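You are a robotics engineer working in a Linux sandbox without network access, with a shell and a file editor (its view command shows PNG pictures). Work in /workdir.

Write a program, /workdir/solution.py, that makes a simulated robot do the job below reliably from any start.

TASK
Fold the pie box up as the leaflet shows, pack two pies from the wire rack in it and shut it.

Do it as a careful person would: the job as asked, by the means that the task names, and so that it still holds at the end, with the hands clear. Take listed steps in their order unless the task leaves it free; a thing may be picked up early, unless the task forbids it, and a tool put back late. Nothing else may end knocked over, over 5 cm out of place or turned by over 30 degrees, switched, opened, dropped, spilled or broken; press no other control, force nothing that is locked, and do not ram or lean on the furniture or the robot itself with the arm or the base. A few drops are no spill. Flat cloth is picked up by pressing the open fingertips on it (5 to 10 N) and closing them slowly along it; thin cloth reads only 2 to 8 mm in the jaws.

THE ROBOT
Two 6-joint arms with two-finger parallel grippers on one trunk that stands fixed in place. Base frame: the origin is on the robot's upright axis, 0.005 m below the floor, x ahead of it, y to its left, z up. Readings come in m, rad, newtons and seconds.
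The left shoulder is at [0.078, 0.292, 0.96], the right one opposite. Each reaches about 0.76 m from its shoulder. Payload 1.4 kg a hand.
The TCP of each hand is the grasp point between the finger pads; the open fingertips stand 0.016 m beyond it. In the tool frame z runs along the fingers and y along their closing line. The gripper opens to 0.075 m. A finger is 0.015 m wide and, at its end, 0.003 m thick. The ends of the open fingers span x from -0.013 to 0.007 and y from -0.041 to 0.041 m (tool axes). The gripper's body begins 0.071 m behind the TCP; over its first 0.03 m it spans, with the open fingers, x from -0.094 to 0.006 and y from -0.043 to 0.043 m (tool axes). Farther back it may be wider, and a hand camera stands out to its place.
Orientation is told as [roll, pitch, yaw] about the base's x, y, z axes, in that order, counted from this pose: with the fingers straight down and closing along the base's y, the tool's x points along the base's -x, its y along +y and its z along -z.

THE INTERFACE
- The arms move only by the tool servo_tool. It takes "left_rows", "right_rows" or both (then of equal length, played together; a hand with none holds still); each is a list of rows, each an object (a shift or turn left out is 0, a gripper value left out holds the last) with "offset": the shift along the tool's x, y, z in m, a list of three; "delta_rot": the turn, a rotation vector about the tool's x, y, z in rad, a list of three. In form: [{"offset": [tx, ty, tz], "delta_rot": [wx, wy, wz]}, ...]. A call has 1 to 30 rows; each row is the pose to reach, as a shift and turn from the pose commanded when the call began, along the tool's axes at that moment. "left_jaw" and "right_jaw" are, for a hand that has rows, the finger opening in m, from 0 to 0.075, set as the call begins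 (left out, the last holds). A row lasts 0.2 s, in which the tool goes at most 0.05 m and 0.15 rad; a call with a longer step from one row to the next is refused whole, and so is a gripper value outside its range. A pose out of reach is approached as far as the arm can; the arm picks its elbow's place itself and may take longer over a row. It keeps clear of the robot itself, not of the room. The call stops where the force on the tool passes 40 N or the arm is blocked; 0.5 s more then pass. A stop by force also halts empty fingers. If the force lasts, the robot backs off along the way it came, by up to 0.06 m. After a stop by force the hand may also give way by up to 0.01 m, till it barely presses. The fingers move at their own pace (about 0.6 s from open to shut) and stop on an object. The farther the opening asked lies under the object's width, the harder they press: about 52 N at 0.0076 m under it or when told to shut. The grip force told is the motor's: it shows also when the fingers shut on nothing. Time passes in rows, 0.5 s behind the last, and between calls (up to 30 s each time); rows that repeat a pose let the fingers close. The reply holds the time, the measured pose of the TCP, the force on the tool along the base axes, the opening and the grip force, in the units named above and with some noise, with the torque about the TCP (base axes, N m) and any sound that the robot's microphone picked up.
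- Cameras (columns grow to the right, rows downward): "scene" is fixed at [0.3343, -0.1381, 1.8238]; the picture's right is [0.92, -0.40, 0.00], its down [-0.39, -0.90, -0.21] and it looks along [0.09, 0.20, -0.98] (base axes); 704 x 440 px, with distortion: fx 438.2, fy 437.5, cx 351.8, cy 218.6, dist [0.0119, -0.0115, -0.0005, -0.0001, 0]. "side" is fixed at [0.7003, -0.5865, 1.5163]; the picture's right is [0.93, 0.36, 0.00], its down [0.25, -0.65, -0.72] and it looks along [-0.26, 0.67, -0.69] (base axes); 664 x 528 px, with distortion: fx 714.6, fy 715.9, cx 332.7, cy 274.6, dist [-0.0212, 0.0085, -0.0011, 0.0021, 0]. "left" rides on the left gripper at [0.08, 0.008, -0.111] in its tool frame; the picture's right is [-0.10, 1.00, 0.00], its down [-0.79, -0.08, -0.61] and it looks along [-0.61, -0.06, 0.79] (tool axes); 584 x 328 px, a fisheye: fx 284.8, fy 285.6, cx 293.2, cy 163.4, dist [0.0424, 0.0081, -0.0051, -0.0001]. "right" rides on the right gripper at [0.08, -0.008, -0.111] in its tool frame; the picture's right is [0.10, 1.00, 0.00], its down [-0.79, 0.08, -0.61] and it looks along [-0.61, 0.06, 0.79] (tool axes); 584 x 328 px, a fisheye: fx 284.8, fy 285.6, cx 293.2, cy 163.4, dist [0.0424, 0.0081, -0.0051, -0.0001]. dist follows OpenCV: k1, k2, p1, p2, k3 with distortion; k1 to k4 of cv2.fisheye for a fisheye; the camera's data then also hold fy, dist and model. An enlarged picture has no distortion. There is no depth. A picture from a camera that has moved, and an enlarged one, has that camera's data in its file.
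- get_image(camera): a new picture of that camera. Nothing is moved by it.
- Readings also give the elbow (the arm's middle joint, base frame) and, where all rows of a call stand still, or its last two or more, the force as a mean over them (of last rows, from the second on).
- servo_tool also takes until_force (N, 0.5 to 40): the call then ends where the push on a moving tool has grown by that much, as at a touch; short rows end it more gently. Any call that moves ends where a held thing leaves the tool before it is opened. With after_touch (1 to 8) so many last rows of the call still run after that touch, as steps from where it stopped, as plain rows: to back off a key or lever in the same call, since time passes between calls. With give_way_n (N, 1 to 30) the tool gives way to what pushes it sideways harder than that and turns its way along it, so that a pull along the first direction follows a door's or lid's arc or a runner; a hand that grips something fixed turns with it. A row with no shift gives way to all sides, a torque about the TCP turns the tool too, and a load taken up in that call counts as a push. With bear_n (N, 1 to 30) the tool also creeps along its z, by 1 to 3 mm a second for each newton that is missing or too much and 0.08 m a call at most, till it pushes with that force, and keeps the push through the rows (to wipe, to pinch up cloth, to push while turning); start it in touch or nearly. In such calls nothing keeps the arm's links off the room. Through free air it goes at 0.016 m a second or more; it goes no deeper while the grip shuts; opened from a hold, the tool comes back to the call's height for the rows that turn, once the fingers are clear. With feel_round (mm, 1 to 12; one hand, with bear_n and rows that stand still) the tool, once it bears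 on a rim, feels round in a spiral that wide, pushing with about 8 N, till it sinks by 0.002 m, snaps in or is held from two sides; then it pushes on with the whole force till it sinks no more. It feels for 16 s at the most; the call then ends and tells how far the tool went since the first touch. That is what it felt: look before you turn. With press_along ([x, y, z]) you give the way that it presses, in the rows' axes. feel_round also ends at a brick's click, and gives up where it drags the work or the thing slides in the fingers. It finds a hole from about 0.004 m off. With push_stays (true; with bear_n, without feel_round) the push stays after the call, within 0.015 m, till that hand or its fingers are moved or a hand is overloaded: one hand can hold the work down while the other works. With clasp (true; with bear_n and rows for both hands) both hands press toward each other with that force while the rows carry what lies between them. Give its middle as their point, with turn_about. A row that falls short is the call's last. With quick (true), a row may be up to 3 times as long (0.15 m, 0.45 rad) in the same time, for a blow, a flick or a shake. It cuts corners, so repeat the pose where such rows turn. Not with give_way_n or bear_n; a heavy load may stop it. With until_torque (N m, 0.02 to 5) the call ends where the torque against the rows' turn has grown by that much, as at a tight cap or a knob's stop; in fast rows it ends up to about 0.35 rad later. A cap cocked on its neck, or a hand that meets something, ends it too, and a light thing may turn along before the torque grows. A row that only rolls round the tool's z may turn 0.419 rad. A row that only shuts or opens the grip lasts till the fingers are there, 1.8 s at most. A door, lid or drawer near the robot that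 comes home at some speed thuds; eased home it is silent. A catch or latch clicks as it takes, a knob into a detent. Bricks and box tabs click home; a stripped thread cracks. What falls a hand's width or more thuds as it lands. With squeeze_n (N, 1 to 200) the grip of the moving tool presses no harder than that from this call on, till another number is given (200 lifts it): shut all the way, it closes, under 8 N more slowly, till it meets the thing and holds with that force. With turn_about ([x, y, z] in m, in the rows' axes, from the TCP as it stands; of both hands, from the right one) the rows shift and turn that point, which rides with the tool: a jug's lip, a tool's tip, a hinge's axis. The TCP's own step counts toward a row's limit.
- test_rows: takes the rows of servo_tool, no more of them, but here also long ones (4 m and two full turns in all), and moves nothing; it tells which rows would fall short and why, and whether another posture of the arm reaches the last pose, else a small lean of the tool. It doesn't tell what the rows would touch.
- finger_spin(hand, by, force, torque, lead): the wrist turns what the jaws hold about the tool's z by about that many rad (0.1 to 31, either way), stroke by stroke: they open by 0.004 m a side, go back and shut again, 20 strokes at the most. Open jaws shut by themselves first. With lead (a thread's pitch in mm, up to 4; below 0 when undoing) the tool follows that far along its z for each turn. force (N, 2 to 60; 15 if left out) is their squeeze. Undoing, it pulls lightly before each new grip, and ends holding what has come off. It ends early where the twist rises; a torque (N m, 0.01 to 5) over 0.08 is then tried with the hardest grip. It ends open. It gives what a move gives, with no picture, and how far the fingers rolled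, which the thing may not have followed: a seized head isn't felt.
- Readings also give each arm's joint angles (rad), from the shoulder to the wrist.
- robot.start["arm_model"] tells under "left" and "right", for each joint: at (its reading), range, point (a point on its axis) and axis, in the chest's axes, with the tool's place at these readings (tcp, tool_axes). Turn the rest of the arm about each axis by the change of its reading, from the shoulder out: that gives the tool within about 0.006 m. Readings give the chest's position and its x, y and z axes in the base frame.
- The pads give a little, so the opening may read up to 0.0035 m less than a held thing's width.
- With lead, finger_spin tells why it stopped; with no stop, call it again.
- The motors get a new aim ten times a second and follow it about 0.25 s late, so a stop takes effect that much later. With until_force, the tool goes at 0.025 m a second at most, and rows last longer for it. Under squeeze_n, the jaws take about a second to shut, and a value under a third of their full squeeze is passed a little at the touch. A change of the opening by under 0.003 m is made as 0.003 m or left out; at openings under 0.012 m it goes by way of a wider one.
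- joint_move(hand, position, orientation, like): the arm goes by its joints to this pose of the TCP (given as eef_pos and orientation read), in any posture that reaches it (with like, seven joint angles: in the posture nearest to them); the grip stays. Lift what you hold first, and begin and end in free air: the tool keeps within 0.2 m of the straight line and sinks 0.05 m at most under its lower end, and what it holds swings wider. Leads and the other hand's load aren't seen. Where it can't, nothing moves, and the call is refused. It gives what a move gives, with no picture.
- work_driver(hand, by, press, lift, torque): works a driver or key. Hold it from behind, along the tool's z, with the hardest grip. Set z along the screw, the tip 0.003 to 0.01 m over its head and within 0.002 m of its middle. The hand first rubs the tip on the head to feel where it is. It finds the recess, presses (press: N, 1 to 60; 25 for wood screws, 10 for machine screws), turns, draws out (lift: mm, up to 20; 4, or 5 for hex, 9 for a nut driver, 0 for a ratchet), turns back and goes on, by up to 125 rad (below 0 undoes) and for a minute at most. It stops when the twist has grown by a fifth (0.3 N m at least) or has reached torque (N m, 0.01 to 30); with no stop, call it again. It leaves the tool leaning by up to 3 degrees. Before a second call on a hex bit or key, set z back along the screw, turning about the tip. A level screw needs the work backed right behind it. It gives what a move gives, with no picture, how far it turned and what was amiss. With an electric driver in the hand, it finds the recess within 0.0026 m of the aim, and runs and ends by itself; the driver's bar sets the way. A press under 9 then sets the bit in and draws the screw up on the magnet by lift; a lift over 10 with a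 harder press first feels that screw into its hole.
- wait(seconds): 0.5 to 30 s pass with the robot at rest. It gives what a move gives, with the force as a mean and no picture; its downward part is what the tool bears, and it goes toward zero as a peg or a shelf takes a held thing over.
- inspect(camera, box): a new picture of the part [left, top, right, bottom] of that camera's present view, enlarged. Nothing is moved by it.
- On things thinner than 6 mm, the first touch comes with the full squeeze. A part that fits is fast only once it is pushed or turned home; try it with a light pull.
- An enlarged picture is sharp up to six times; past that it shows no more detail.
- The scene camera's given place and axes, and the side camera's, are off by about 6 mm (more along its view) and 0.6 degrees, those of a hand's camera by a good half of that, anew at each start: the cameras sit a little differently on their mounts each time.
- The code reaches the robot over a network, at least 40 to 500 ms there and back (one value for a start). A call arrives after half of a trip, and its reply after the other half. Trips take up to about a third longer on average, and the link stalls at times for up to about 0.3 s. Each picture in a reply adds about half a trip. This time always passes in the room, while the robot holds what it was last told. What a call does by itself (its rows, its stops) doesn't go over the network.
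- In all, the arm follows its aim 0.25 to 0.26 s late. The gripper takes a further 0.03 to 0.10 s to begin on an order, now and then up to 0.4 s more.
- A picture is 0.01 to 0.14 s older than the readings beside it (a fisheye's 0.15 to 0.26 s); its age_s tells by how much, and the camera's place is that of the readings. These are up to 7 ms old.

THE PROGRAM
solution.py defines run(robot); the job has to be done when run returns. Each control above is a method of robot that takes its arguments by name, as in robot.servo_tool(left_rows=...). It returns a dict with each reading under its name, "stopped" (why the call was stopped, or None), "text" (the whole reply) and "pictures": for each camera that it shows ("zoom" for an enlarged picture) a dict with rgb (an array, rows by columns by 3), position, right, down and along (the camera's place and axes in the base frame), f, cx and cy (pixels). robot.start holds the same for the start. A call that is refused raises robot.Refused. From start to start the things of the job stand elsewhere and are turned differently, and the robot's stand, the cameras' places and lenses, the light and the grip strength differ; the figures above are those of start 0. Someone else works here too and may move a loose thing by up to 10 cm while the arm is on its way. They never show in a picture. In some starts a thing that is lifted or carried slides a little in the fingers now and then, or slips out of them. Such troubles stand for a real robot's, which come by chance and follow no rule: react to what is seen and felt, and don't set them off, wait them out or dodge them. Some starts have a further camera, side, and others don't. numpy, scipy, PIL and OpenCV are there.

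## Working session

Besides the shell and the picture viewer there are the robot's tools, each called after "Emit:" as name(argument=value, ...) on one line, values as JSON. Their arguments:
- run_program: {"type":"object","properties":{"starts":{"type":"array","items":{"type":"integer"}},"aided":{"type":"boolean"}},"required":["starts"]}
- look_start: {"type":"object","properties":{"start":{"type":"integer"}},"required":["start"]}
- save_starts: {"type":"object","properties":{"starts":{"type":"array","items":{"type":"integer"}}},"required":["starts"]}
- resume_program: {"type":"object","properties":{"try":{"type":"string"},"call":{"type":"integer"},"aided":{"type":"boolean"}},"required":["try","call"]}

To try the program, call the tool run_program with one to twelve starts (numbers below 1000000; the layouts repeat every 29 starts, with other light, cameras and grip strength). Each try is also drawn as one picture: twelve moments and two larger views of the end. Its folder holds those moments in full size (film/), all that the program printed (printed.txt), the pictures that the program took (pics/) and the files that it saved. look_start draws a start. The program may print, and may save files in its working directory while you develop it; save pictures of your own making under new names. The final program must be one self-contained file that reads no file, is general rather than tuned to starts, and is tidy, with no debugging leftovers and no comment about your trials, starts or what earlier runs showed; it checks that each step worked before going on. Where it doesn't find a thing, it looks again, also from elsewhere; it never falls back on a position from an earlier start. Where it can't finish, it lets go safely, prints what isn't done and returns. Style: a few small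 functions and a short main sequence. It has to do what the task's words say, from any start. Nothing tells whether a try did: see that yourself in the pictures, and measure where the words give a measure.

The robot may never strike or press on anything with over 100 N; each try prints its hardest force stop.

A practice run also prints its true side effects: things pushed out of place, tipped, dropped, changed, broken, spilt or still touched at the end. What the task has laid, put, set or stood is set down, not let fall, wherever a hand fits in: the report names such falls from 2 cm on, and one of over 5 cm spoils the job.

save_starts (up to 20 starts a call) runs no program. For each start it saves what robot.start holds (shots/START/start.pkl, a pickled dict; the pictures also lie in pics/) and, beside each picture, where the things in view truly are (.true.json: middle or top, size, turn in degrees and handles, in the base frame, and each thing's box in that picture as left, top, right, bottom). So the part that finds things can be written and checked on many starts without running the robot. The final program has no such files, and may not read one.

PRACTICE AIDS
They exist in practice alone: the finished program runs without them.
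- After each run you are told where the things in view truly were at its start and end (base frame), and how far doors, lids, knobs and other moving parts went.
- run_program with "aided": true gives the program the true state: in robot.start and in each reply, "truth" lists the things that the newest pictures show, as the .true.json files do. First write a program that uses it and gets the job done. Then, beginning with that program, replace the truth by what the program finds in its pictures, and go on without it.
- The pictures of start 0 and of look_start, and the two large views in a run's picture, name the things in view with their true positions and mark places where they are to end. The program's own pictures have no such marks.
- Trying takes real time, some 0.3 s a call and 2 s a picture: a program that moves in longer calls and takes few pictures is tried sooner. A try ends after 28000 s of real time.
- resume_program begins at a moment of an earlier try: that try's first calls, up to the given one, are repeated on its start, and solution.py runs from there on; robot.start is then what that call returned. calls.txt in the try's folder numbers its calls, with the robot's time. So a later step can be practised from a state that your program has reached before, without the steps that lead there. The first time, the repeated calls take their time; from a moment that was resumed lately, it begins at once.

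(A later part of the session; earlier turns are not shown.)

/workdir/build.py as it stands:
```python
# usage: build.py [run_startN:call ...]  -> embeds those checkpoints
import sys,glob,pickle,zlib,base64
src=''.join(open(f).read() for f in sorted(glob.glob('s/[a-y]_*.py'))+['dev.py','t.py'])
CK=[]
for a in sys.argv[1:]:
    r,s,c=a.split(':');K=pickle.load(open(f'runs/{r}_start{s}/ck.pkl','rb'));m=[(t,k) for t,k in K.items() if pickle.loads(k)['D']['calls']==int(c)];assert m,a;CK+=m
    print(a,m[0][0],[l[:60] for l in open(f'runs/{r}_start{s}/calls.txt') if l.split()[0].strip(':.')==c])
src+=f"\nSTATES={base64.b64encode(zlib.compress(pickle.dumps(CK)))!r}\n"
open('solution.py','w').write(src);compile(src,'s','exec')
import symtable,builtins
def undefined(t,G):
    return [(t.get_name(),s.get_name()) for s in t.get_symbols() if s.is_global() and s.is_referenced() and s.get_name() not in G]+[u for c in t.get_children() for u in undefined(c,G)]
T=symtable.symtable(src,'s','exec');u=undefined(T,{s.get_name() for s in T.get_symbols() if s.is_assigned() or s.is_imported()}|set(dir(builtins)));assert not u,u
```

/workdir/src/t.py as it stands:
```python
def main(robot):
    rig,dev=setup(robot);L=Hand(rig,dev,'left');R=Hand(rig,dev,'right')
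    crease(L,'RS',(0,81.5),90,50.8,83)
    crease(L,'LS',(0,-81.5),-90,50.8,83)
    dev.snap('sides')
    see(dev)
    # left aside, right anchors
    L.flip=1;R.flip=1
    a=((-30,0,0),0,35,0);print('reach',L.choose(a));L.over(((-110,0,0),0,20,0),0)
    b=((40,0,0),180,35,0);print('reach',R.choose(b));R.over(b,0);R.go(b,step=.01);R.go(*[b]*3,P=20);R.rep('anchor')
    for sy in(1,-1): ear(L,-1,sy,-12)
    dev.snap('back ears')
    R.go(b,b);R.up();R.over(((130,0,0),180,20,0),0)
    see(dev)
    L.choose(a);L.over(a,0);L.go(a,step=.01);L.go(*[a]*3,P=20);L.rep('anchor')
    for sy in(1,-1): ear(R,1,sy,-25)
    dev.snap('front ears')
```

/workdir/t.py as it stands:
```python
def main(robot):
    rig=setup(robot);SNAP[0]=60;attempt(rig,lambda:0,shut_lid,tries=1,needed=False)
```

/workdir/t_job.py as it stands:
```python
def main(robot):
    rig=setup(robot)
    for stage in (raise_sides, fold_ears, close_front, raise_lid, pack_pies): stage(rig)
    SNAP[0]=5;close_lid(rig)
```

```bash
cd /workdir && ls && wc -l s/*.py dev.py t.py t_job.py build.py
```

```text
CAL.pkl
S.py
build.py
cal1.pkl
cal1.py
cal2.py
cal3.py
cal4.py
cal58.pkl
dev.py
dry.out
dry.py
e1.py
ed.py
fl.sh
last.sh
lay.pkl
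lay.py
lg.sh
loc.py
map.pkl
mont.py
old
pics
pie_ev.py
q.py
rect.py
runs
s
shots
sim.py
solution.py
src
start0
t.py
t_curl.py
t_job.py
trk.py
truth.py
v
votes.py
x.out
x.py
x1.py
y.py
  110 s/a_geo.py
  160 s/b_arm.py
   32 s/c_cam.py
  135 s/d_box.py
  245 s/e_rig.py
  367 s/f_see.py
  375 s/g_fold.py
   84 s/h_pies.py
  147 s/i_main.py
   93 dev.py
    2 t.py
    4 t_job.py
   13 build.py
 1767 total
```

```bash
cd /workdir && cat s/a_geo.py s/b_arm.py s/c_cam.py s/d_box.py
```

```text
import re
from collections import namedtuple
from contextlib import suppress
from copy import copy
from itertools import chain, product

import cv2
import numpy as np
from numpy.linalg import inv, norm
from scipy.optimize import least_squares
from scipy.spatial import KDTree
from scipy.spatial.distance import cdist
from scipy.spatial.transform import Rotation

HANDS = ("left", "right")
DOWN = np.diag([-1.0, 1.0, -1.0])


class Trouble(Exception):
    """A step could not be done."""


# ---------------------------------------------------------------- poses

def pose(rot=np.eye(3), at=(0, 0, 0)):
    rot, at = np.asarray(rot), np.asarray(at)
    out = np.zeros(np.broadcast_shapes(rot.shape[:-2], at.shape[:-1]) + (4, 4))
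    out[..., :3, :3], out[..., :3, 3], out[..., 3, 3] = rot, at, 1
    return out


def turn(vector):
    """Rotation matrices of rotation vectors."""
    vector = np.asarray(vector, float)
    angle = norm(vector, axis=-1)[..., None, None] + 1e-12
    x, y, z = np.moveaxis(vector, -1, 0)
    skew = np.stack([0 * x, -z, y, z, 0 * x, -x, -y, x, 0 * x], -1).reshape(x.shape + (3, 3)) / angle
    return np.eye(3) + np.sin(angle) * skew + (1 - np.cos(angle)) * skew @ skew


def rx(deg):
    return turn(np.multiply.outer(np.radians(deg), [1, 0, 0]))


def ry(deg):
    return turn(np.multiply.outer(np.radians(deg), [0, 1, 0]))


def rz(deg):
    return turn(np.multiply.outer(np.radians(deg), [0, 0, 1]))


def rotvec(rot):
    return Rotation.from_matrix(rot).as_rotvec()


def place(frame, points):
    """Points given in a frame, seen from its parent."""
    points = np.asarray(points, float)
    if points.ndim == 1:
        return frame[..., :3, :3] @ points + frame[..., :3, 3]
    return points @ np.swapaxes(frame[..., :3, :3], -1, -2) + frame[..., None, :3, 3]


def moved(frame, edges):
    """Like place, for points that each come with two directions."""
    out = (edges.reshape(-1, 3) @ np.swapaxes(frame[..., :3, :3], -1, -2)).reshape(frame.shape[:-2] + edges.shape)
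    out[..., 0, :] += frame[..., None, :3, 3]
    return out


def nudge(twist):
    return pose(turn(twist[3:]), twist[:3])


def unit(vector):
    return vector / (norm(vector, axis=-1, keepdims=True) + 1e-12)


def heading(vector):
    return np.degrees(np.arctan2(vector[1], vector[0]))


def cos(deg):
    return np.cos(np.radians(deg))


def sin(deg):
    return np.sin(np.radians(deg))


def grid(*ranges):
    return np.stack(np.meshgrid(*ranges), -1).reshape(-1, len(ranges))


def between(a, b, count):
    """So many poses, evenly from one to another."""
    part = np.linspace(0, 1, count)[:, None]
    return pose(a[:3, :3] @ turn(part * rotvec(a[:3, :3].T @ b[:3, :3])), a[:3, 3] + part * (b - a)[:3, 3])


def through(poses, step, swing):
    """Straight moves through the poses, cut into short steps."""
    out = [poses[0]]
    for a, b in zip(poses, poses[1:]):
        count = int(max(norm((b - a)[:3, 3]) / step, norm(rotvec(a[:3, :3].T @ b[:3, :3])) / swing) + 0.999) or 1
        out.extend(between(a, b, count + 1)[1:])
    return np.array(out)


# ---------------------------------------------------------------- arms

JOINTS = [0, 1, 3, 4, 5, 6]
SQUARE = np.radians([0, 0, 90, 90, 90, 0])
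LAG_UP = np.array([4.0, 11.0, 6.0, 7.0, 9.5, 6.5]) * 1e-3      # how far friction holds a joint back, rad
LAG_DOWN = -np.array([4.0, 18.0, 7.0, 8.5, 9.5, 6.0]) * 1e-3
STIFFNESS = np.array([80.0, 80, 80, 10, 10, 10])              # of the joints, N m per rad
PLAY = np.array([3.0, 1.0, 0.0, 0.0, 1.2, 1.0]) * 1e-3         # gear play behind the encoders, rad
LINK_MASS = np.array([1.47, 0.98, 0.47, 0.4, 0.6])
# Unknowns of an arm: its mount (6), joint zeros (6), sag per N m (6), link shifts (15), camera mount (6).
ERROR_MEAN = np.r_[np.zeros(12), 0, 0.8, 0.3, 7, 3, 0, np.zeros(21)] * 1e-3
ERROR_SPREAD = np.r_[[6000] * 3, [10] * 3, 1, 1, 1, 45, 35, 35, 0.01, 0.3, 0.3, 4, 4, 0.01,
                     [900] * 15, [3500] * 3, [4.5] * 3] * 1e-3
# Balls that fill a hand: centre in the tool's frame, radius, and how the ball moves with the opening.
HAND_BALLS = np.array(
    [(x, side * r * 0.6, z, r, side / 2) for side in (-1, 1)
     for z, r, row in [(-15, 7, (0, -24)), (-35, 10, (-3, -22, -41)), (-55, 13, (-5, -32, -60)),
                       (-76, 15, (-8, -40, -72))] for x in row]
    + [(x, y, -88, 20, 0) for x in (-10, -44, -78) for y in (-26, 26)]
    + [(-44, 0, -120, 42, 0), (-44, 0, -166, 42, 0), (86, 0, -119, 30, 0), (35, 0, -122, 18, 0)])


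class Arm:
    """Kinematics of one arm: as its motors tell it, and as the cameras show it to be."""

    def __init__(self, hand, start):
        model, chest = start["arm_model"][hand], np.array(start["chest position"])
        self.hand = hand
        self.zero = np.array(model["at"])[JOINTS]
        self.limits = np.array(model["range"])[JOINTS].T
        self.points = (np.array(model["point"])[JOINTS] + chest) * 1000
        self.axes = unit(np.array(model["axis"])[JOINTS])
        self.tool = pose(turn(rotvec(np.array(model["tool_axes"]).T)), (model["tcp"] + chest) * 1000)
        self.lens = inv(self.tool) @ camera_pose(start["pictures"][hand])
        self.error = ERROR_MEAN.copy()
        self.joints = self.zero.copy()      # as read
        self.goal = self.zero.copy()        # as wanted
        self.order = self.zero.copy()       # as told to the motors
        self.load = np.zeros(6)             # part of the order that makes the tool push
        self.slack = np.zeros(6)            # side of the gear play, -1 to 1
        self.jaw = start[hand + "_grip_width"] * 1000
        tool, pts, axes = self.chain(SQUARE)
        wrist = np.r_[pts[5, :2], pts[4, 2]]
        self.wrist = place(inv(tool), wrist)
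        self.foot = np.r_[pts[0, :2], pts[1, 2]]
        self.lengths = norm(np.diff([self.foot, *pts[1:4], wrist], axis=0), axis=1)
        self.crook = np.arcsin(unit(pts[3] - pts[2])[2])
        self.signs = np.sign([axes[0, 2], axes[4, 0], axes[5, 2]])
        aside = pose(rz(55 if hand == "left" else -40), self.foot)
        self.rest = self.inverse(aside @ pose(DOWN, [260, 0, 10]))

    def chain(self, joints, error=None):
        """Tool pose, joint points and joint axes."""
        frame = pose()
        if error is not None:
            frame = pose(at=self.foot) @ nudge(error[:6]) @ pose(at=-self.foot)
        spins = turn(self.axes * (joints - self.zero)[..., None])
        points, axes = [], []
        for i in range(6):
            if error is not None and i:
                frame = frame @ pose(at=error[15 + 3 * i:18 + 3 * i])
            spin = spins[..., i, :, :]
            frame = frame @ pose(spin, self.points[i] - spin @ self.points[i])
            points.append(place(frame, self.points[i]))
            axes.append(frame[..., :3, :3] @ self.axes[i])
        return frame @ self.tool, np.stack(points, -2), np.stack(axes, -2)

    def weight(self, joints):
        """Torque of the arm's own weight about each joint."""
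        tool, points, axes = self.chain(joints)
        ends = np.concatenate([points, tool[..., None, :3, 3]], -2)
        middles = (ends[..., 1:-1, :] + ends[..., 2:, :]) / 2
        carried = np.triu(np.ones((6, 5)), -1) * LINK_MASS
        moments = carried @ middles - carried.sum(1)[:, None] * points
        return (np.cross(moments, [0, 0, -9.81e-3]) * axes).sum(-1)

    def strain(self, joints, force, point):
        """How far the motors must be led for this point of the tool to push with this force."""
        tool, points, axes = self.chain(joints)
        levers = place(tool, point)[..., None, :] - points
        return (axes * np.cross(levers, force)).sum(-1) / 1000 / STIFFNESS

    def burden(self, point, most):
        """How far the joints are bent now, but no farther than by that force on this point of the tool."""
        bend = self.load + self.goal - self.joints
        force = np.linalg.lstsq(self.strain(self.joints, np.eye(3)[:, None], point).T, bend, rcond=None)[0]
        return bend * most / max(norm(force), most)

    def true(self, joints, slack=0.0, error=None):
        error = self.error if error is None else error
        return self.chain(joints + error[6:12] + error[12:18] * self.weight(joints) - PLAY * slack, error)[0]

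    def now(self):
        return self.true(self.joints, self.slack)

    def camera(self, joints, slack, error):
        return self.true(joints, slack, error) @ self.lens @ nudge(error[-6:])

    def inverse(self, tool):
        """Joint angles that the motors would tell for these tool poses."""
        side, upper, fore, drop = self.lengths
        wrist = place(tool, self.wrist) - self.foot
        yaw = np.arctan2(wrist[..., 1], wrist[..., 0])
        rot = rz(-np.degrees(yaw)) @ tool[..., :3, :3] @ DOWN
        pitch = np.arctan2(rot[..., 0, 2], rot[..., 2, 2])
        roll = -np.arcsin(np.clip(rot[..., 1, 2], -1, 1))
        spin = np.arctan2(rot[..., 1, 0], rot[..., 1, 1])
        out = norm(wrist[..., :2], axis=-1) - side + drop * np.sin(pitch)
        up = wrist[..., 2] + drop * np.cos(pitch)
        stretch = (out ** 2 + up ** 2 - upper ** 2 - fore ** 2) / (2 * upper * fore)
        bend = np.arccos(np.clip(stretch, -1, 1)) - np.maximum(stretch - 1, 0)
        lean = np.arctan2(out, up) - np.arctan2(fore * np.sin(bend), upper + fore * np.cos(bend))
        elbow = bend + self.crook
        return np.stack([self.signs[0] * yaw, lean, elbow, pitch + np.pi - lean - elbow,
                         np.pi / 2 + self.signs[1] * roll, self.signs[2] * spin], -1)

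    def solve(self, tool):
        """Joint readings at which the tool truly has these poses."""
        ideal = self.inverse(tool)
        joints = ideal - self.error[6:12]
        for _ in range(3):
            joints[..., 2] = np.maximum(joints[..., 2], self.crook + 0.15)
            zeroed = self.chain(joints + self.error[6:12])[0]
            joints = self.inverse(tool @ inv(self.true(joints)) @ zeroed) - self.error[6:12]
        return joints

    def leeway(self, joints):
        """Least distance of the joints from their ends and from a straight elbow, rad."""
        ends = np.minimum(joints - self.limits[0], self.limits[1] - joints).min(-1)
        return np.minimum(ends, (joints[..., 2] - self.crook - 0.2) / 2)

    def balls(self, joints, width):
        """Centres and radii of balls that fill the hand and the arm."""
        tool, points, _ = self.chain(joints + self.error[6:12], self.error)
        spread = np.multiply.outer(width, np.outer(HAND_BALLS[:, 4], [0, 1, 0]))
        limbs = [points[..., i, :] * (1 - part) + points[..., i + 1, :] * part
                 for i, part in [(1, 0.5), (2, 0), (2, 0.3), (2, 0.55), (2, 0.8), (3, 0), (4, 0)]]
        centres = np.concatenate([place(tool, HAND_BALLS[:, :3] + spread), np.stack(limbs, -2)], -2)
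        return centres, np.r_[HAND_BALLS[:, 3], [42] * 6, 58]

    def orders(self, track, load, count):
        """What to tell the motors in so many rows: each joint is led by as much as friction and load hold it back."""
        part = np.linspace(0, 1, count + 1)[1:]
        track = np.stack([np.interp(part * len(track), range(len(track) + 1), one)
                          for one in np.vstack([self.goal, track]).T], -1)
        lead = np.clip(self.order - self.load - self.goal, LAG_DOWN, LAG_UP)
        last, leads = self.goal if self.load.any() else self.joints, []
        for joints in track:
            moved = np.abs(joints - last) > 0.0015
            lead = np.where(moved, np.where(joints > last, LAG_UP, LAG_DOWN), lead)
            last = np.where(moved, joints, last)
            leads.append(lead)
        return np.clip(track + leads + self.load + part[:, None] * (load - self.load), *(self.limits + [[0.005], [-0.005]]))

    def fits_rows(self, orders):
        tools = self.chain(np.vstack([self.order, orders]))[0]
        steps = inv(tools[:-1]) @ tools[1:]
        return norm(steps[:, :3, 3], axis=1).max() < 48 and norm(rotvec(steps[:, :3, :3]), axis=1).max() < 0.147


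# ---------------------------------------------------------------- cameras

def camera_pose(picture):
    axes = np.array([picture["right"], picture["down"], picture["along"]]).T
    return pose(turn(rotvec(axes)), np.array(picture["position"]) * 1000)


def pixels(picture, points):
    """Where points given in the camera's frame show in its picture."""
    x, y, z = np.moveaxis(points, -1, 0)
    k = picture.get("dist")
    if picture.get("model") == "fisheye":
        radius = np.hypot(x, y) + 1e-9
        angle = np.arctan2(radius, z)
        scale = angle * np.polyval([*k[::-1], 1], np.minimum(angle, 1.4) ** 2) / radius
        x, y = x * scale, y * scale
    else:
        x, y = x / np.maximum(z, 1), y / np.maximum(z, 1)
        if k is not None:
            r = np.minimum(x * x + y * y, 1.5)
            scale = np.polyval([k[4], k[1], k[0], 1], r)
            x, y = (x * scale + 2 * k[2] * x * y + k[3] * (r + 2 * x * x),
                    y * scale + 2 * k[3] * x * y + k[2] * (r + 2 * y * y))
    return np.stack([picture["cx"] + picture["f"] * x, picture["cy"] + picture.get("fy", picture["f"]) * y], -1)


def sample(image, spots):
    spots = np.clip(spots, -9999, 9999).astype(np.float32)
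    return cv2.remap(image, spots[..., 0], spots[..., 1], cv2.INTER_LINEAR,
                     borderMode=cv2.BORDER_CONSTANT, borderValue=(np.nan,) * 4)


# ---------------------------------------------------------------- the box

# The blank in its own frame: x toward the front wall, z up from the middle of the card's thickness.
Panel = namedtuple("Panel", "parent hinge outward outline")
CARD = 1.6      # half of the card's thickness
SIDES = ("left side", "right side")
EARS = ("left front ear", "right front ear", "left back ear", "right back ear")
FRONT = ("front wall", "wall top", "inner wall")
LID = ("back wall", "lid", "flap", "left wing", "right wing")
WINGS = LID[3:]
SLOTS = grid([59.5, 63.5], np.r_[-62:-26:5, 27:63:5], [CARD])       # points on the rims of the slots for the tabs


def blank():
    def band(start, end, width, end_width=None):
        return [(start, -width), (end, -(end_width or width)), (end, end_width or width), (start, width)]
    side = [(-66, 81.5), (66, 81.5), (66, 132.3), (-66, 132.3)]
    ear = [(65.7, 84.5), (124.5, 84.5), (124.5, 120.5), (104.7, 130.3), (65.7, 130.3)]
    wing = [(-240.8, 77), (-225.3, 119.8), (-173.8, 119.8), (-145, 102), (-135.9, 94.5), (-129, 85), (-127.2, 77)]
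    panels = {"base": Panel(None, (0, 0), 0, band(-69, 69, 81.5)),
              "front wall": Panel("base", (69, 0), 0, band(69, 120, 82.7)),
              "wall top": Panel("front wall", (120, 0), 0, band(120, 126.5, 79)),
              "inner wall": Panel("wall top", (126.5, 0), 0, band(126.5, 173.8, 79, 76)),
              "back wall": Panel("base", (-69, 0), 180, band(-69, -120.2, 81.5)),
              "lid": Panel("back wall", (-120.2, 0), 180, band(-120.2, -248, 77)),
              "flap": Panel("lid", (-248, 0), 180, band(-248, -291, 72.3, 60.4))}
    for name, y in (("left", -1), ("right", 1)):
        panels[name + " side"] = Panel("base", (0, 81.5 * y), 90 * y, np.multiply(side, [1, y]))
        panels[name + " wing"] = Panel("lid", (-199, 77 * y), 90 * y, np.multiply(wing, [1, y]))
        for end, x in (("front", 1), ("back", -1)):
            panels[f"{name} {end} ear"] = Panel(name + " side", (65.7 * x, 107 * y), 90 - 90 * x, np.multiply(ear, [x, y]))
    return panels


def rim(outline, spacing=7):
    """Points along an outline, and its direction at each, counterclockwise."""
    corners = np.c_[outline, np.zeros(len(outline))][::int(np.sign(cv2.contourArea(np.float32(outline), True)))]
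    return np.array([(a + (b - a) * part, unit(b - a)) for a, b in zip(corners, np.roll(corners, -1, 0))
                     for part in np.linspace(0, 1, 2 * round(norm(b - a) / spacing) + 1)[1::2]])


def panel_edges(name):
    """Points on the rim of a panel's faces, each with the crease that has to be folded to make it an edge, if any."""
    for point, along in rim(PANELS[name].outline):
        out = np.cross(along, [0, 0, 1])
        joined = [one for one, panel in PANELS.items()
                  if cv2.pointPolygonTest(np.float32(panel.outline), (point + 1.5 * out)[:2], False) >= 0]
        if not joined:
            yield from (((point + [0, 0, face * CARD], along * face, [0, 0, face]), None) for face in (1, -1))
        else:
            yield (point + out - [0, 0, CARD], -along, [0, 0, -1]), name if joined[0] == PANELS[name].parent else joined[0]


PANELS = blank()
EDGES = {name: np.array([edge for edge, _ in panel_edges(name)]) for name in PANELS}
CREASES = np.array([crease for name in PANELS for _, crease in panel_edges(name)])


def solid(frame, corners):
    """The upright block round points of a frame: the way into its own frame, and its half sizes."""
    low, high = np.min(corners, 0), np.max(corners, 0)
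    return inv(frame @ pose(at=(low + high) / 2)), (high - low) / 2


def clearance(centres, radii, solids):
    """Least gap between a set of balls and the blocks."""
    gaps = []
    for inward, half in solids:
        beyond = np.abs(place(inward, centres)) - half
        gaps.append((norm(np.maximum(beyond, 0), axis=-1) + np.minimum(beyond.max(-1), 0) - radii).min(-1))
    return np.min(gaps, 0)


class Box:
    """Where the box lies and how far each of its creases is folded."""

    def __init__(self, frame, angles={}):
        self.frame = frame
        self.angles = {**dict.fromkeys(PANELS, 0.0), **angles}

    def folded(self, angles, part=1):
        """The same box with some creases taken that part of the way to new angles."""
        return Box(self.frame, {name: now + part * (angles.get(name, now) - now) for name, now in self.angles.items()})

    def hinge(self, name):
        """A frame on the panel's crease: x along the unfolded panel, z toward the side it folds to."""
        panel = PANELS[name]
        return self.panel(panel.parent) @ pose(rz(panel.outward), [*panel.hinge, 0])

    def panel(self, name):
        """Takes the panel's points from the flat blank to where they are."""
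        if name == "base":
            return self.frame
        panel = PANELS[name]
        return self.hinge(name) @ pose(ry(-self.angles[name])) @ inv(pose(rz(panel.outward), [*panel.hinge, 0]))

    def length(self, name):
        panel = PANELS[name]
        return (np.subtract(panel.outline, panel.hinge) @ [cos(panel.outward), sin(panel.outward)]).max()

    def holds(self, pie):
        """Whether a pie lies inside, along one of the sides."""
        (_, along, _, x), (*_, y) = (inv(self.frame) @ pie)[:2]
        return abs(along) > 0.95 and abs(x + 5) < 14 and abs(abs(y) - 35) < 14

    def corners(self, name, z=CARD):
        return place(self.panel(name), [(x, y, z) for x, y in PANELS[name].outline])

    def solids(self, but=()):
        return [solid(self.panel(name), [(x, y, z) for x, y in panel.outline for z in (-CARD, CARD)])
                for name, panel in PANELS.items() if name not in but]

    def edges(self):
        """Points on the edges, each with the edge's direction and the normal of its face."""
        parts = [moved(self.panel(name), edge) for name, edge in EDGES.items()]
        batch = np.broadcast_shapes(*(part.shape[:-3] for part in parts))
        return np.concatenate([np.broadcast_to(part, batch + part.shape[-3:]) for part in parts], -3)

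    def shown(self, eye, among=slice(None)):
        """Which edge points face an eye, with their face or their cut, and are hidden by no panel."""
        points, along, normals = np.moveaxis(self.edges()[..., among, :, :], -2, 0)
        sight, cut = unit(eye - points), np.equal(CREASES[among], None)
        sharp = np.isin(CREASES[among], [name for name, angle in self.angles.items() if np.max(angle) > 45])
        shown = (cut | sharp) & ((sight * normals).sum(-1) > 0) | cut & ((sight * np.cross(along, normals)).sum(-1) > 0.6)
        for inward, half in self.solids():
            near, far = place(inward, points), place(inward, eye[None])
            part = near[..., 2:] / (near[..., 2:] - far[..., 2:] + 1e-9)
            shown = shown & ((part[..., 0] < 0) | (np.abs(near + part * (far - near)) > half).any(-1))
        return shown

    def outline(self, eye=(0, 0, 2000)):
        """The edge points that show from there, in the box's own frame."""
        return moved(inv(self.frame), self.edges()[self.shown(np.array(eye))])
```

```bash
cd /workdir && cat s/e_rig.py
```

```text
# ---------------------------------------------------------------- moving

Aim = namedtuple("Aim", "tool point width")     # pose of a hand, its point that touches, its opening
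Plan = namedtuple("Plan", "cost hand way aims centres radii")
TIP = 14.5
TOO_TIGHT = 12      # cost of a plan in which an arm would brush against something
TRUNK = solid(pose(), [(-100, -420, 0), (175, 420, 915)])
COLUMN = solid(pose(), [(-100, -90, 0), (90, 90, 915)])
BEAM = grid([-30, 45, 120], range(-390, 400, 60), [880])       # middles of balls that fill the top of the trunk
TABLE_HEIGHT = 735      # of a common table: the search for the blank begins there


def fingers(frame, at, roll, width, pitch, flip, tip=0):
    """A hand that points down a frame's z and closes along its x, then rolls about y and leans toward its camera.

    The finger on the low side of x (tip -1), that on the high side (1) or their middle (0) ends at the given point.
    """
    point = np.array([np.clip(pitch, -5.5, 6.5) * abs(tip), tip * flip * width / 2, TIP])
    return Aim(frame @ pose(ry(-roll) @ rz(-90 * flip) @ DOWN @ ry(-pitch), at) @ pose(at=-point), point, width)


def raised(aim, height):
    return aim._replace(tool=pose(at=[0, 0, height]) @ aim.tool)


def drawn_back(aim, way):
    return aim._replace(tool=aim.tool @ pose(at=[0, 0, -way]))


class Rig:
    """The robot with its two arms, and what it knows of the table."""

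    def __init__(self, robot):
        self.robot = robot
        self.arms = {hand: Arm(hand, robot.start) for hand in HANDS}
        self.mounts = {name: pose() for name in robot.start["pictures"] if name not in HANDS}      # errors of the fixed cameras
        self.box = Box(pose(at=[0, 0, TABLE_HEIGHT]))
        self.seen = self.box        # as last seen; self.box is as expected now
        self.brink = self.leaflet = self.rack = self.rack_home = pose(at=[2000, 0, 0])     # out of the way until they are found
        self.pies, self.packed = [], []     # the loose ones, and those in the box in its own frame
        self.loose = tuple(PANELS)[1:]      # the panels that the tabs don't hold yet
        self.clicks = 0
        self.carrying = False
        self.adrift = False
        self.read(robot.start)

    def read(self, reply):
        self.reply = reply
        self.clicks += reply["text"].count("click")
        for hand, arm in self.arms.items():
            joints = np.array(reply[hand + "_joint angles"])[JOINTS]
            arm.slack = np.clip(arm.slack + (joints - arm.joints) / 0.004, -1, 1)
            arm.joints, arm.jaw = joints, reply[hand + "_grip_width"] * 1000
        note(self, reply)
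        return reply

    def view(self, camera, around=None):
        """A new picture; a fixed camera's can be enlarged round some points."""
        balls = [arm.balls(arm.joints, arm.jaw) for arm in self.arms.values()] + [(BEAM, [70] * len(BEAM))]
        if around is None or camera in HANDS:
            picture = self.robot.get_image(camera=camera)["pictures"][camera]
        else:
            whole = self.robot.start["pictures"][camera]
            spots = pixels(whole, place(inv(self.mounts[camera] @ camera_pose(whole)), around))
            size = np.array(whole["rgb"].shape[1::-1])
            corner = np.clip(spots.min(0), 0, size - 40)
            part = np.r_[corner, np.clip(spots.max(0), corner + 40, size)].astype(int).tolist()
            picture = self.robot.inspect(camera=camera, box=part)["pictures"]["zoom"]
        arm = self.arms.get(camera)
        where = arm.camera(arm.joints, arm.slack, arm.error) if arm else self.mounts[camera] @ camera_pose(picture)
        return View(picture, where, *map(np.concatenate, zip(*balls)))

    def obstacles(self, but=()):
        things = {"leaflet": solid(self.leaflet @ pose(ry(15)), [(0, -215, 0), (200, 215, 300)]),
                  "rack": solid(self.rack, [(-96, -62, -20), (96, 62, 3)])}
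        things.update((index, solid(pie, [(-25, -47, -7), (25, 47, 16)])) for index, pie in enumerate(self.pies))
        return [block for name, block in things.items() if name not in but]

    def send(self, orders, options):
        """One call to the robot, with joint angles for both arms in each row."""
        for (hand, arm), part in zip(self.arms.items(), orders.swapaxes(0, 1)):
            if hand + "_rows" in options or (part != arm.order).any():
                options[hand + "_rows"] = [
                    {"offset": (step[:3, 3] / 1000).tolist(), "delta_rot": rotvec(step[:3, :3]).tolist()}
                    for step in inv(arm.chain(arm.order)[0]) @ arm.chain(part)[0]]
                arm.order = part[-1]
        return self.read(self.robot.servo_tool(**options))

    def play(self, tracks, loads={}, **options):
        """Run joint tracks together, in at least a row for each entry, while the loads change evenly."""
        count = max(map(len, tracks.values()))
        for count in range(count, 400):
            leads = {hand: self.arms[hand].orders(track, loads.get(hand, 0), count) for hand, track in tracks.items()}
            if all(self.arms[hand].fits_rows(leads[hand]) for hand in tracks):
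                break
        for hand, track in tracks.items():
            self.arms[hand].goal, self.arms[hand].load, options[hand + "_rows"] = track[-1], loads.get(hand, np.zeros(6)), []
        orders = np.stack([leads.get(hand, [arm.order] * count) for hand, arm in self.arms.items()], 1)
        while len(orders):
            reply = self.send(orders[:30], options)
            if not reply["stopped"] and "out of reach" not in reply["text"]:
                orders = orders[30:]
                continue
            for arm in self.arms.values():
                arm.order, self.adrift = arm.joints, True
            slip = re.search(r"row (\d+).*left the tool", reply["stopped"] or "")
            if not slip or self.carrying:
                for arm in self.arms.values():
                    arm.goal, arm.load = arm.joints, np.zeros(6)
                raise Trouble(reply["stopped"] or "a move fell short")
            orders = orders[int(slip[1]) - 1:]       # card has only sprung off a finger: go on from there
            orders = np.concatenate([np.linspace([arm.joints for arm in self.arms.values()], orders[0], 6)[1:-1], orders])

    def track(self, hand, aims, step, swing):
        arm = self.arms[hand]
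        track = arm.solve(through([arm.true(arm.goal)] + [aim.tool for aim in aims], step, swing)[1:])
        if arm.leeway(track).min() < 0:
            raise Trouble("out of reach")
        return track

    def move(self, hand, *aims, push=(0, 0, 0), jaw=None, squeeze=200, step=20, swing=0.12):
        """Go straight through the aims, pushing at the last with a force given in the box's axes."""
        track = self.track(hand, aims, step, swing)
        load = self.arms[hand].strain(track[-1], self.box.frame[:3, :3] @ push, aims[-1].point)
        options = {} if jaw is None else {hand + "_jaw": min(jaw, 75) / 1000, "squeeze_n": squeeze}
        self.play({hand: track}, {hand: load}, **options)

    def force(self, most, **paths):
        """Go through aims against springy card: the motors are led by as much as the card bends the arms, up to a force."""
        for aims in zip(*paths.values()):
            aims = {self.arms[hand]: aim for hand, aim in zip(paths, aims)}
            for _ in range(3):
                jaws = {arm.hand + "_jaw": aim.width / 1000 for arm, aim in aims.items() if abs(aim.width - arm.jaw) > 3}
                self.play({arm.hand: self.track(arm.hand, [aim], 8, 0.07) for arm, aim in aims.items()},
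                          {arm.hand: arm.burden(aim.point, most) for arm, aim in aims.items()}, squeeze_n=200, **jaws)
                miss = max(norm((arm.now() - aim.tool)[:3, 3]) for arm, aim in aims.items())
                if miss < 7:
                    break
            rep("force", *paths, snap=True)
            if miss > 24:
                raise Trouble("the card did not give way as it should")
        return miss

    def grip(self, hand, jaw, squeeze=200):
        arm = self.arms[hand]
        self.play({hand: arm.goal[None]}, {hand: arm.load}, squeeze_n=squeeze, **{hand + "_jaw": jaw / 1000})
        return arm.jaw

    def take(self, hand):
        if not 1 < self.grip(hand, 0) < 8:
            raise Trouble("the jaws did not get hold of the card")

    def wait(self, seconds):
        self.read(self.robot.wait(seconds=seconds))

    def press(self, hand, aim, push, beside=None):
        """Set the fingertip down gently, then bear on it."""
        self.move(hand, beside or raised(aim, 10))
        self.move(hand, aim, step=3, jaw=aim.width and aim.width + 3)
        self.move(hand, aim, aim, aim, push=push)

    def let_go(self):
        """After trouble: take the push off both hands and open them where they are, wide if they span springy card."""
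        self.carrying = False
        for hand, arm in self.arms.items():
            with suppress(Trouble):
                self.play({hand: np.array([arm.joints] * 6)}, squeeze_n=200, **{hand + "_jaw": 0.075 if arm.jaw > 6 else 0.02})

    def regain(self):
        """A stop leaves it unsure what the motors were last told; a move by the joints settles that."""
        for hand, arm in self.arms.items():
            tool = arm.chain(arm.order)[0]
            with suppress(self.robot.Refused):
                self.read(self.robot.joint_move(
                    hand=hand, position=(tool[:3, 3] / 1000).tolist(), like=np.insert(arm.order, 2, 0).tolist(),
                    orientation=Rotation.from_matrix(tool[:3, :3] @ DOWN).as_euler("xyz").tolist()))
        self.adrift = False

    def aloft(self, hand, joints):
        """The way straight up until the hand is over everything; it leans where its wrist can bend no more."""
        arm = self.arms[hand]
        tool, (centres, radii) = arm.true(joints), arm.balls(joints, 75)
        top = max(self.box.frame[2, 3] + 50, *(box.corners(name)[:, 2].max() for box in (self.box, self.seen) for name in PANELS))
        rise = max(top + 45 - (centres[:, 2] - radii).min(), 1)
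        tools = through([tool, pose(at=[0, 0, rise]) @ tool], 20, 1)
        for _ in range(5):
            track = arm.solve(tools)
            excess = np.maximum(track[:, 3:4] - max(joints[3], arm.limits[1, 3] - 0.08), 0)
            tools[:, :3, :3] = turn(-0.7 * excess * arm.chain(track)[2][:, 3]) @ tools[:, :3, :3]
        return track[:max(1, np.argmin(np.r_[arm.leeway(track), 0] > 0.03))]

    def travel(self, goals, **jaws):
        """Take the hands up, across and down to these joint angles."""
        ups = {hand: self.aloft(hand, self.arms[hand].goal) for hand in goals}
        downs = {hand: self.aloft(hand, goals[hand])[::-1] for hand in goals}
        self.play(ups)
        if self.adrift:
            self.regain()
        count = max(int(np.abs(ups[hand][-1] - downs[hand][0]).sum() / 0.18) + 2 for hand in goals)
        self.play({hand: np.vstack([np.linspace(ups[hand][-1], downs[hand][0], count), downs[hand]]) for hand in goals},
                  **{hand + "_jaw": jaw / 1000 for hand, jaw in jaws.items()}, **{"squeeze_n": 200} if jaws else {})

    def approach(self, **aims):
        """Bring the hands to these aims, and a hand without one out of the way."""
        self.travel({hand: arm.solve(aims[hand].tool) if hand in aims else arm.rest for hand, arm in self.arms.items()},
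                    **{hand: aim.width for hand, aim in aims.items()})

    def plans(self, hand, aims_of, *choices, touching=(), boxes=(), down=0, dislike=lambda *way: 0):
        """The ways to do a move that the arm can reach, also while it is led to press down; the roomiest first."""
        arm, ways = self.arms[hand], list(product(*choices))
        aims = [aims_of(*way) for way in ways]
        tools, points, widths = (np.array(part) for part in zip(*(zip(*each) for each in aims)))
        joints = arm.solve(tools)
        led = joints + arm.strain(joints, [0, 0, -down], points[0, 0])
        (centres, radii), (ordered, _) = arm.balls(joints, widths), arm.balls(led, widths)
        table = solid(self.box.frame, [(-2000, -2000, -500), (2000, 2000, 0)])
        card = [(np.array([inward for inward, _ in each]), each[0][1]) for each in zip(*(box.solids(touching) for box in boxes or [self.box]))]
        jumps = np.abs(np.diff(joints, axis=1, append=joints[:, -1:])).max(-1) > 2
        room = np.array([np.minimum(arm.leeway(joints) - jumps, arm.leeway(led) + 0.02) * 150 - 5,
                         np.minimum(clearance(centres, radii, [TRUNK]), clearance(ordered, radii, [TRUNK])),
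                         clearance(centres, radii, card) * 2,
                         clearance(centres, radii, [table, *self.obstacles(touching)])]).min(-1)
        cost = np.exp(-room / 8).sum(0) + [dislike(*way) for way in ways]
        return [Plan(cost[i], hand, ways[i], aims[i], np.r_[centres[i], ordered[i, :1]], radii)
                for i in np.argsort(cost) if room[:2, i].min() > 0 and cost[i] < TOO_TIGHT]


def best(*options):
    """The cheapest plan, or pair of plans that keep clear of each other; an option lists the plans for one hand or for both."""
    def crowding(one, other=None):
        if other is None:
            return 0
        gaps = cdist(one.centres.reshape(-1, 3), other.centres.reshape(-1, 3))
        gap = (gaps - np.resize(one.radii, len(gaps))[:, None] - np.resize(other.radii, gaps.shape[1])).min()
        return np.exp((12 - gap) / 8) + np.exp((20 - gap) / 25)
    least, chosen = TOO_TIGHT, None
    for first, *rest in options:
        for plans in product(first[:8], *rest):
            cost = sum(plan.cost for plan in plans)
            if cost < least and cost + crowding(*plans) < least:
                least, chosen = cost + crowding(*plans), plans
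    if not chosen:
        raise Trouble("out of reach")
    rep("plan %.2f %s" % (least, [(p.hand[0], round(float(p.cost), 2), p.way) for p in chosen]), plain=True)
    return least, *chosen
```

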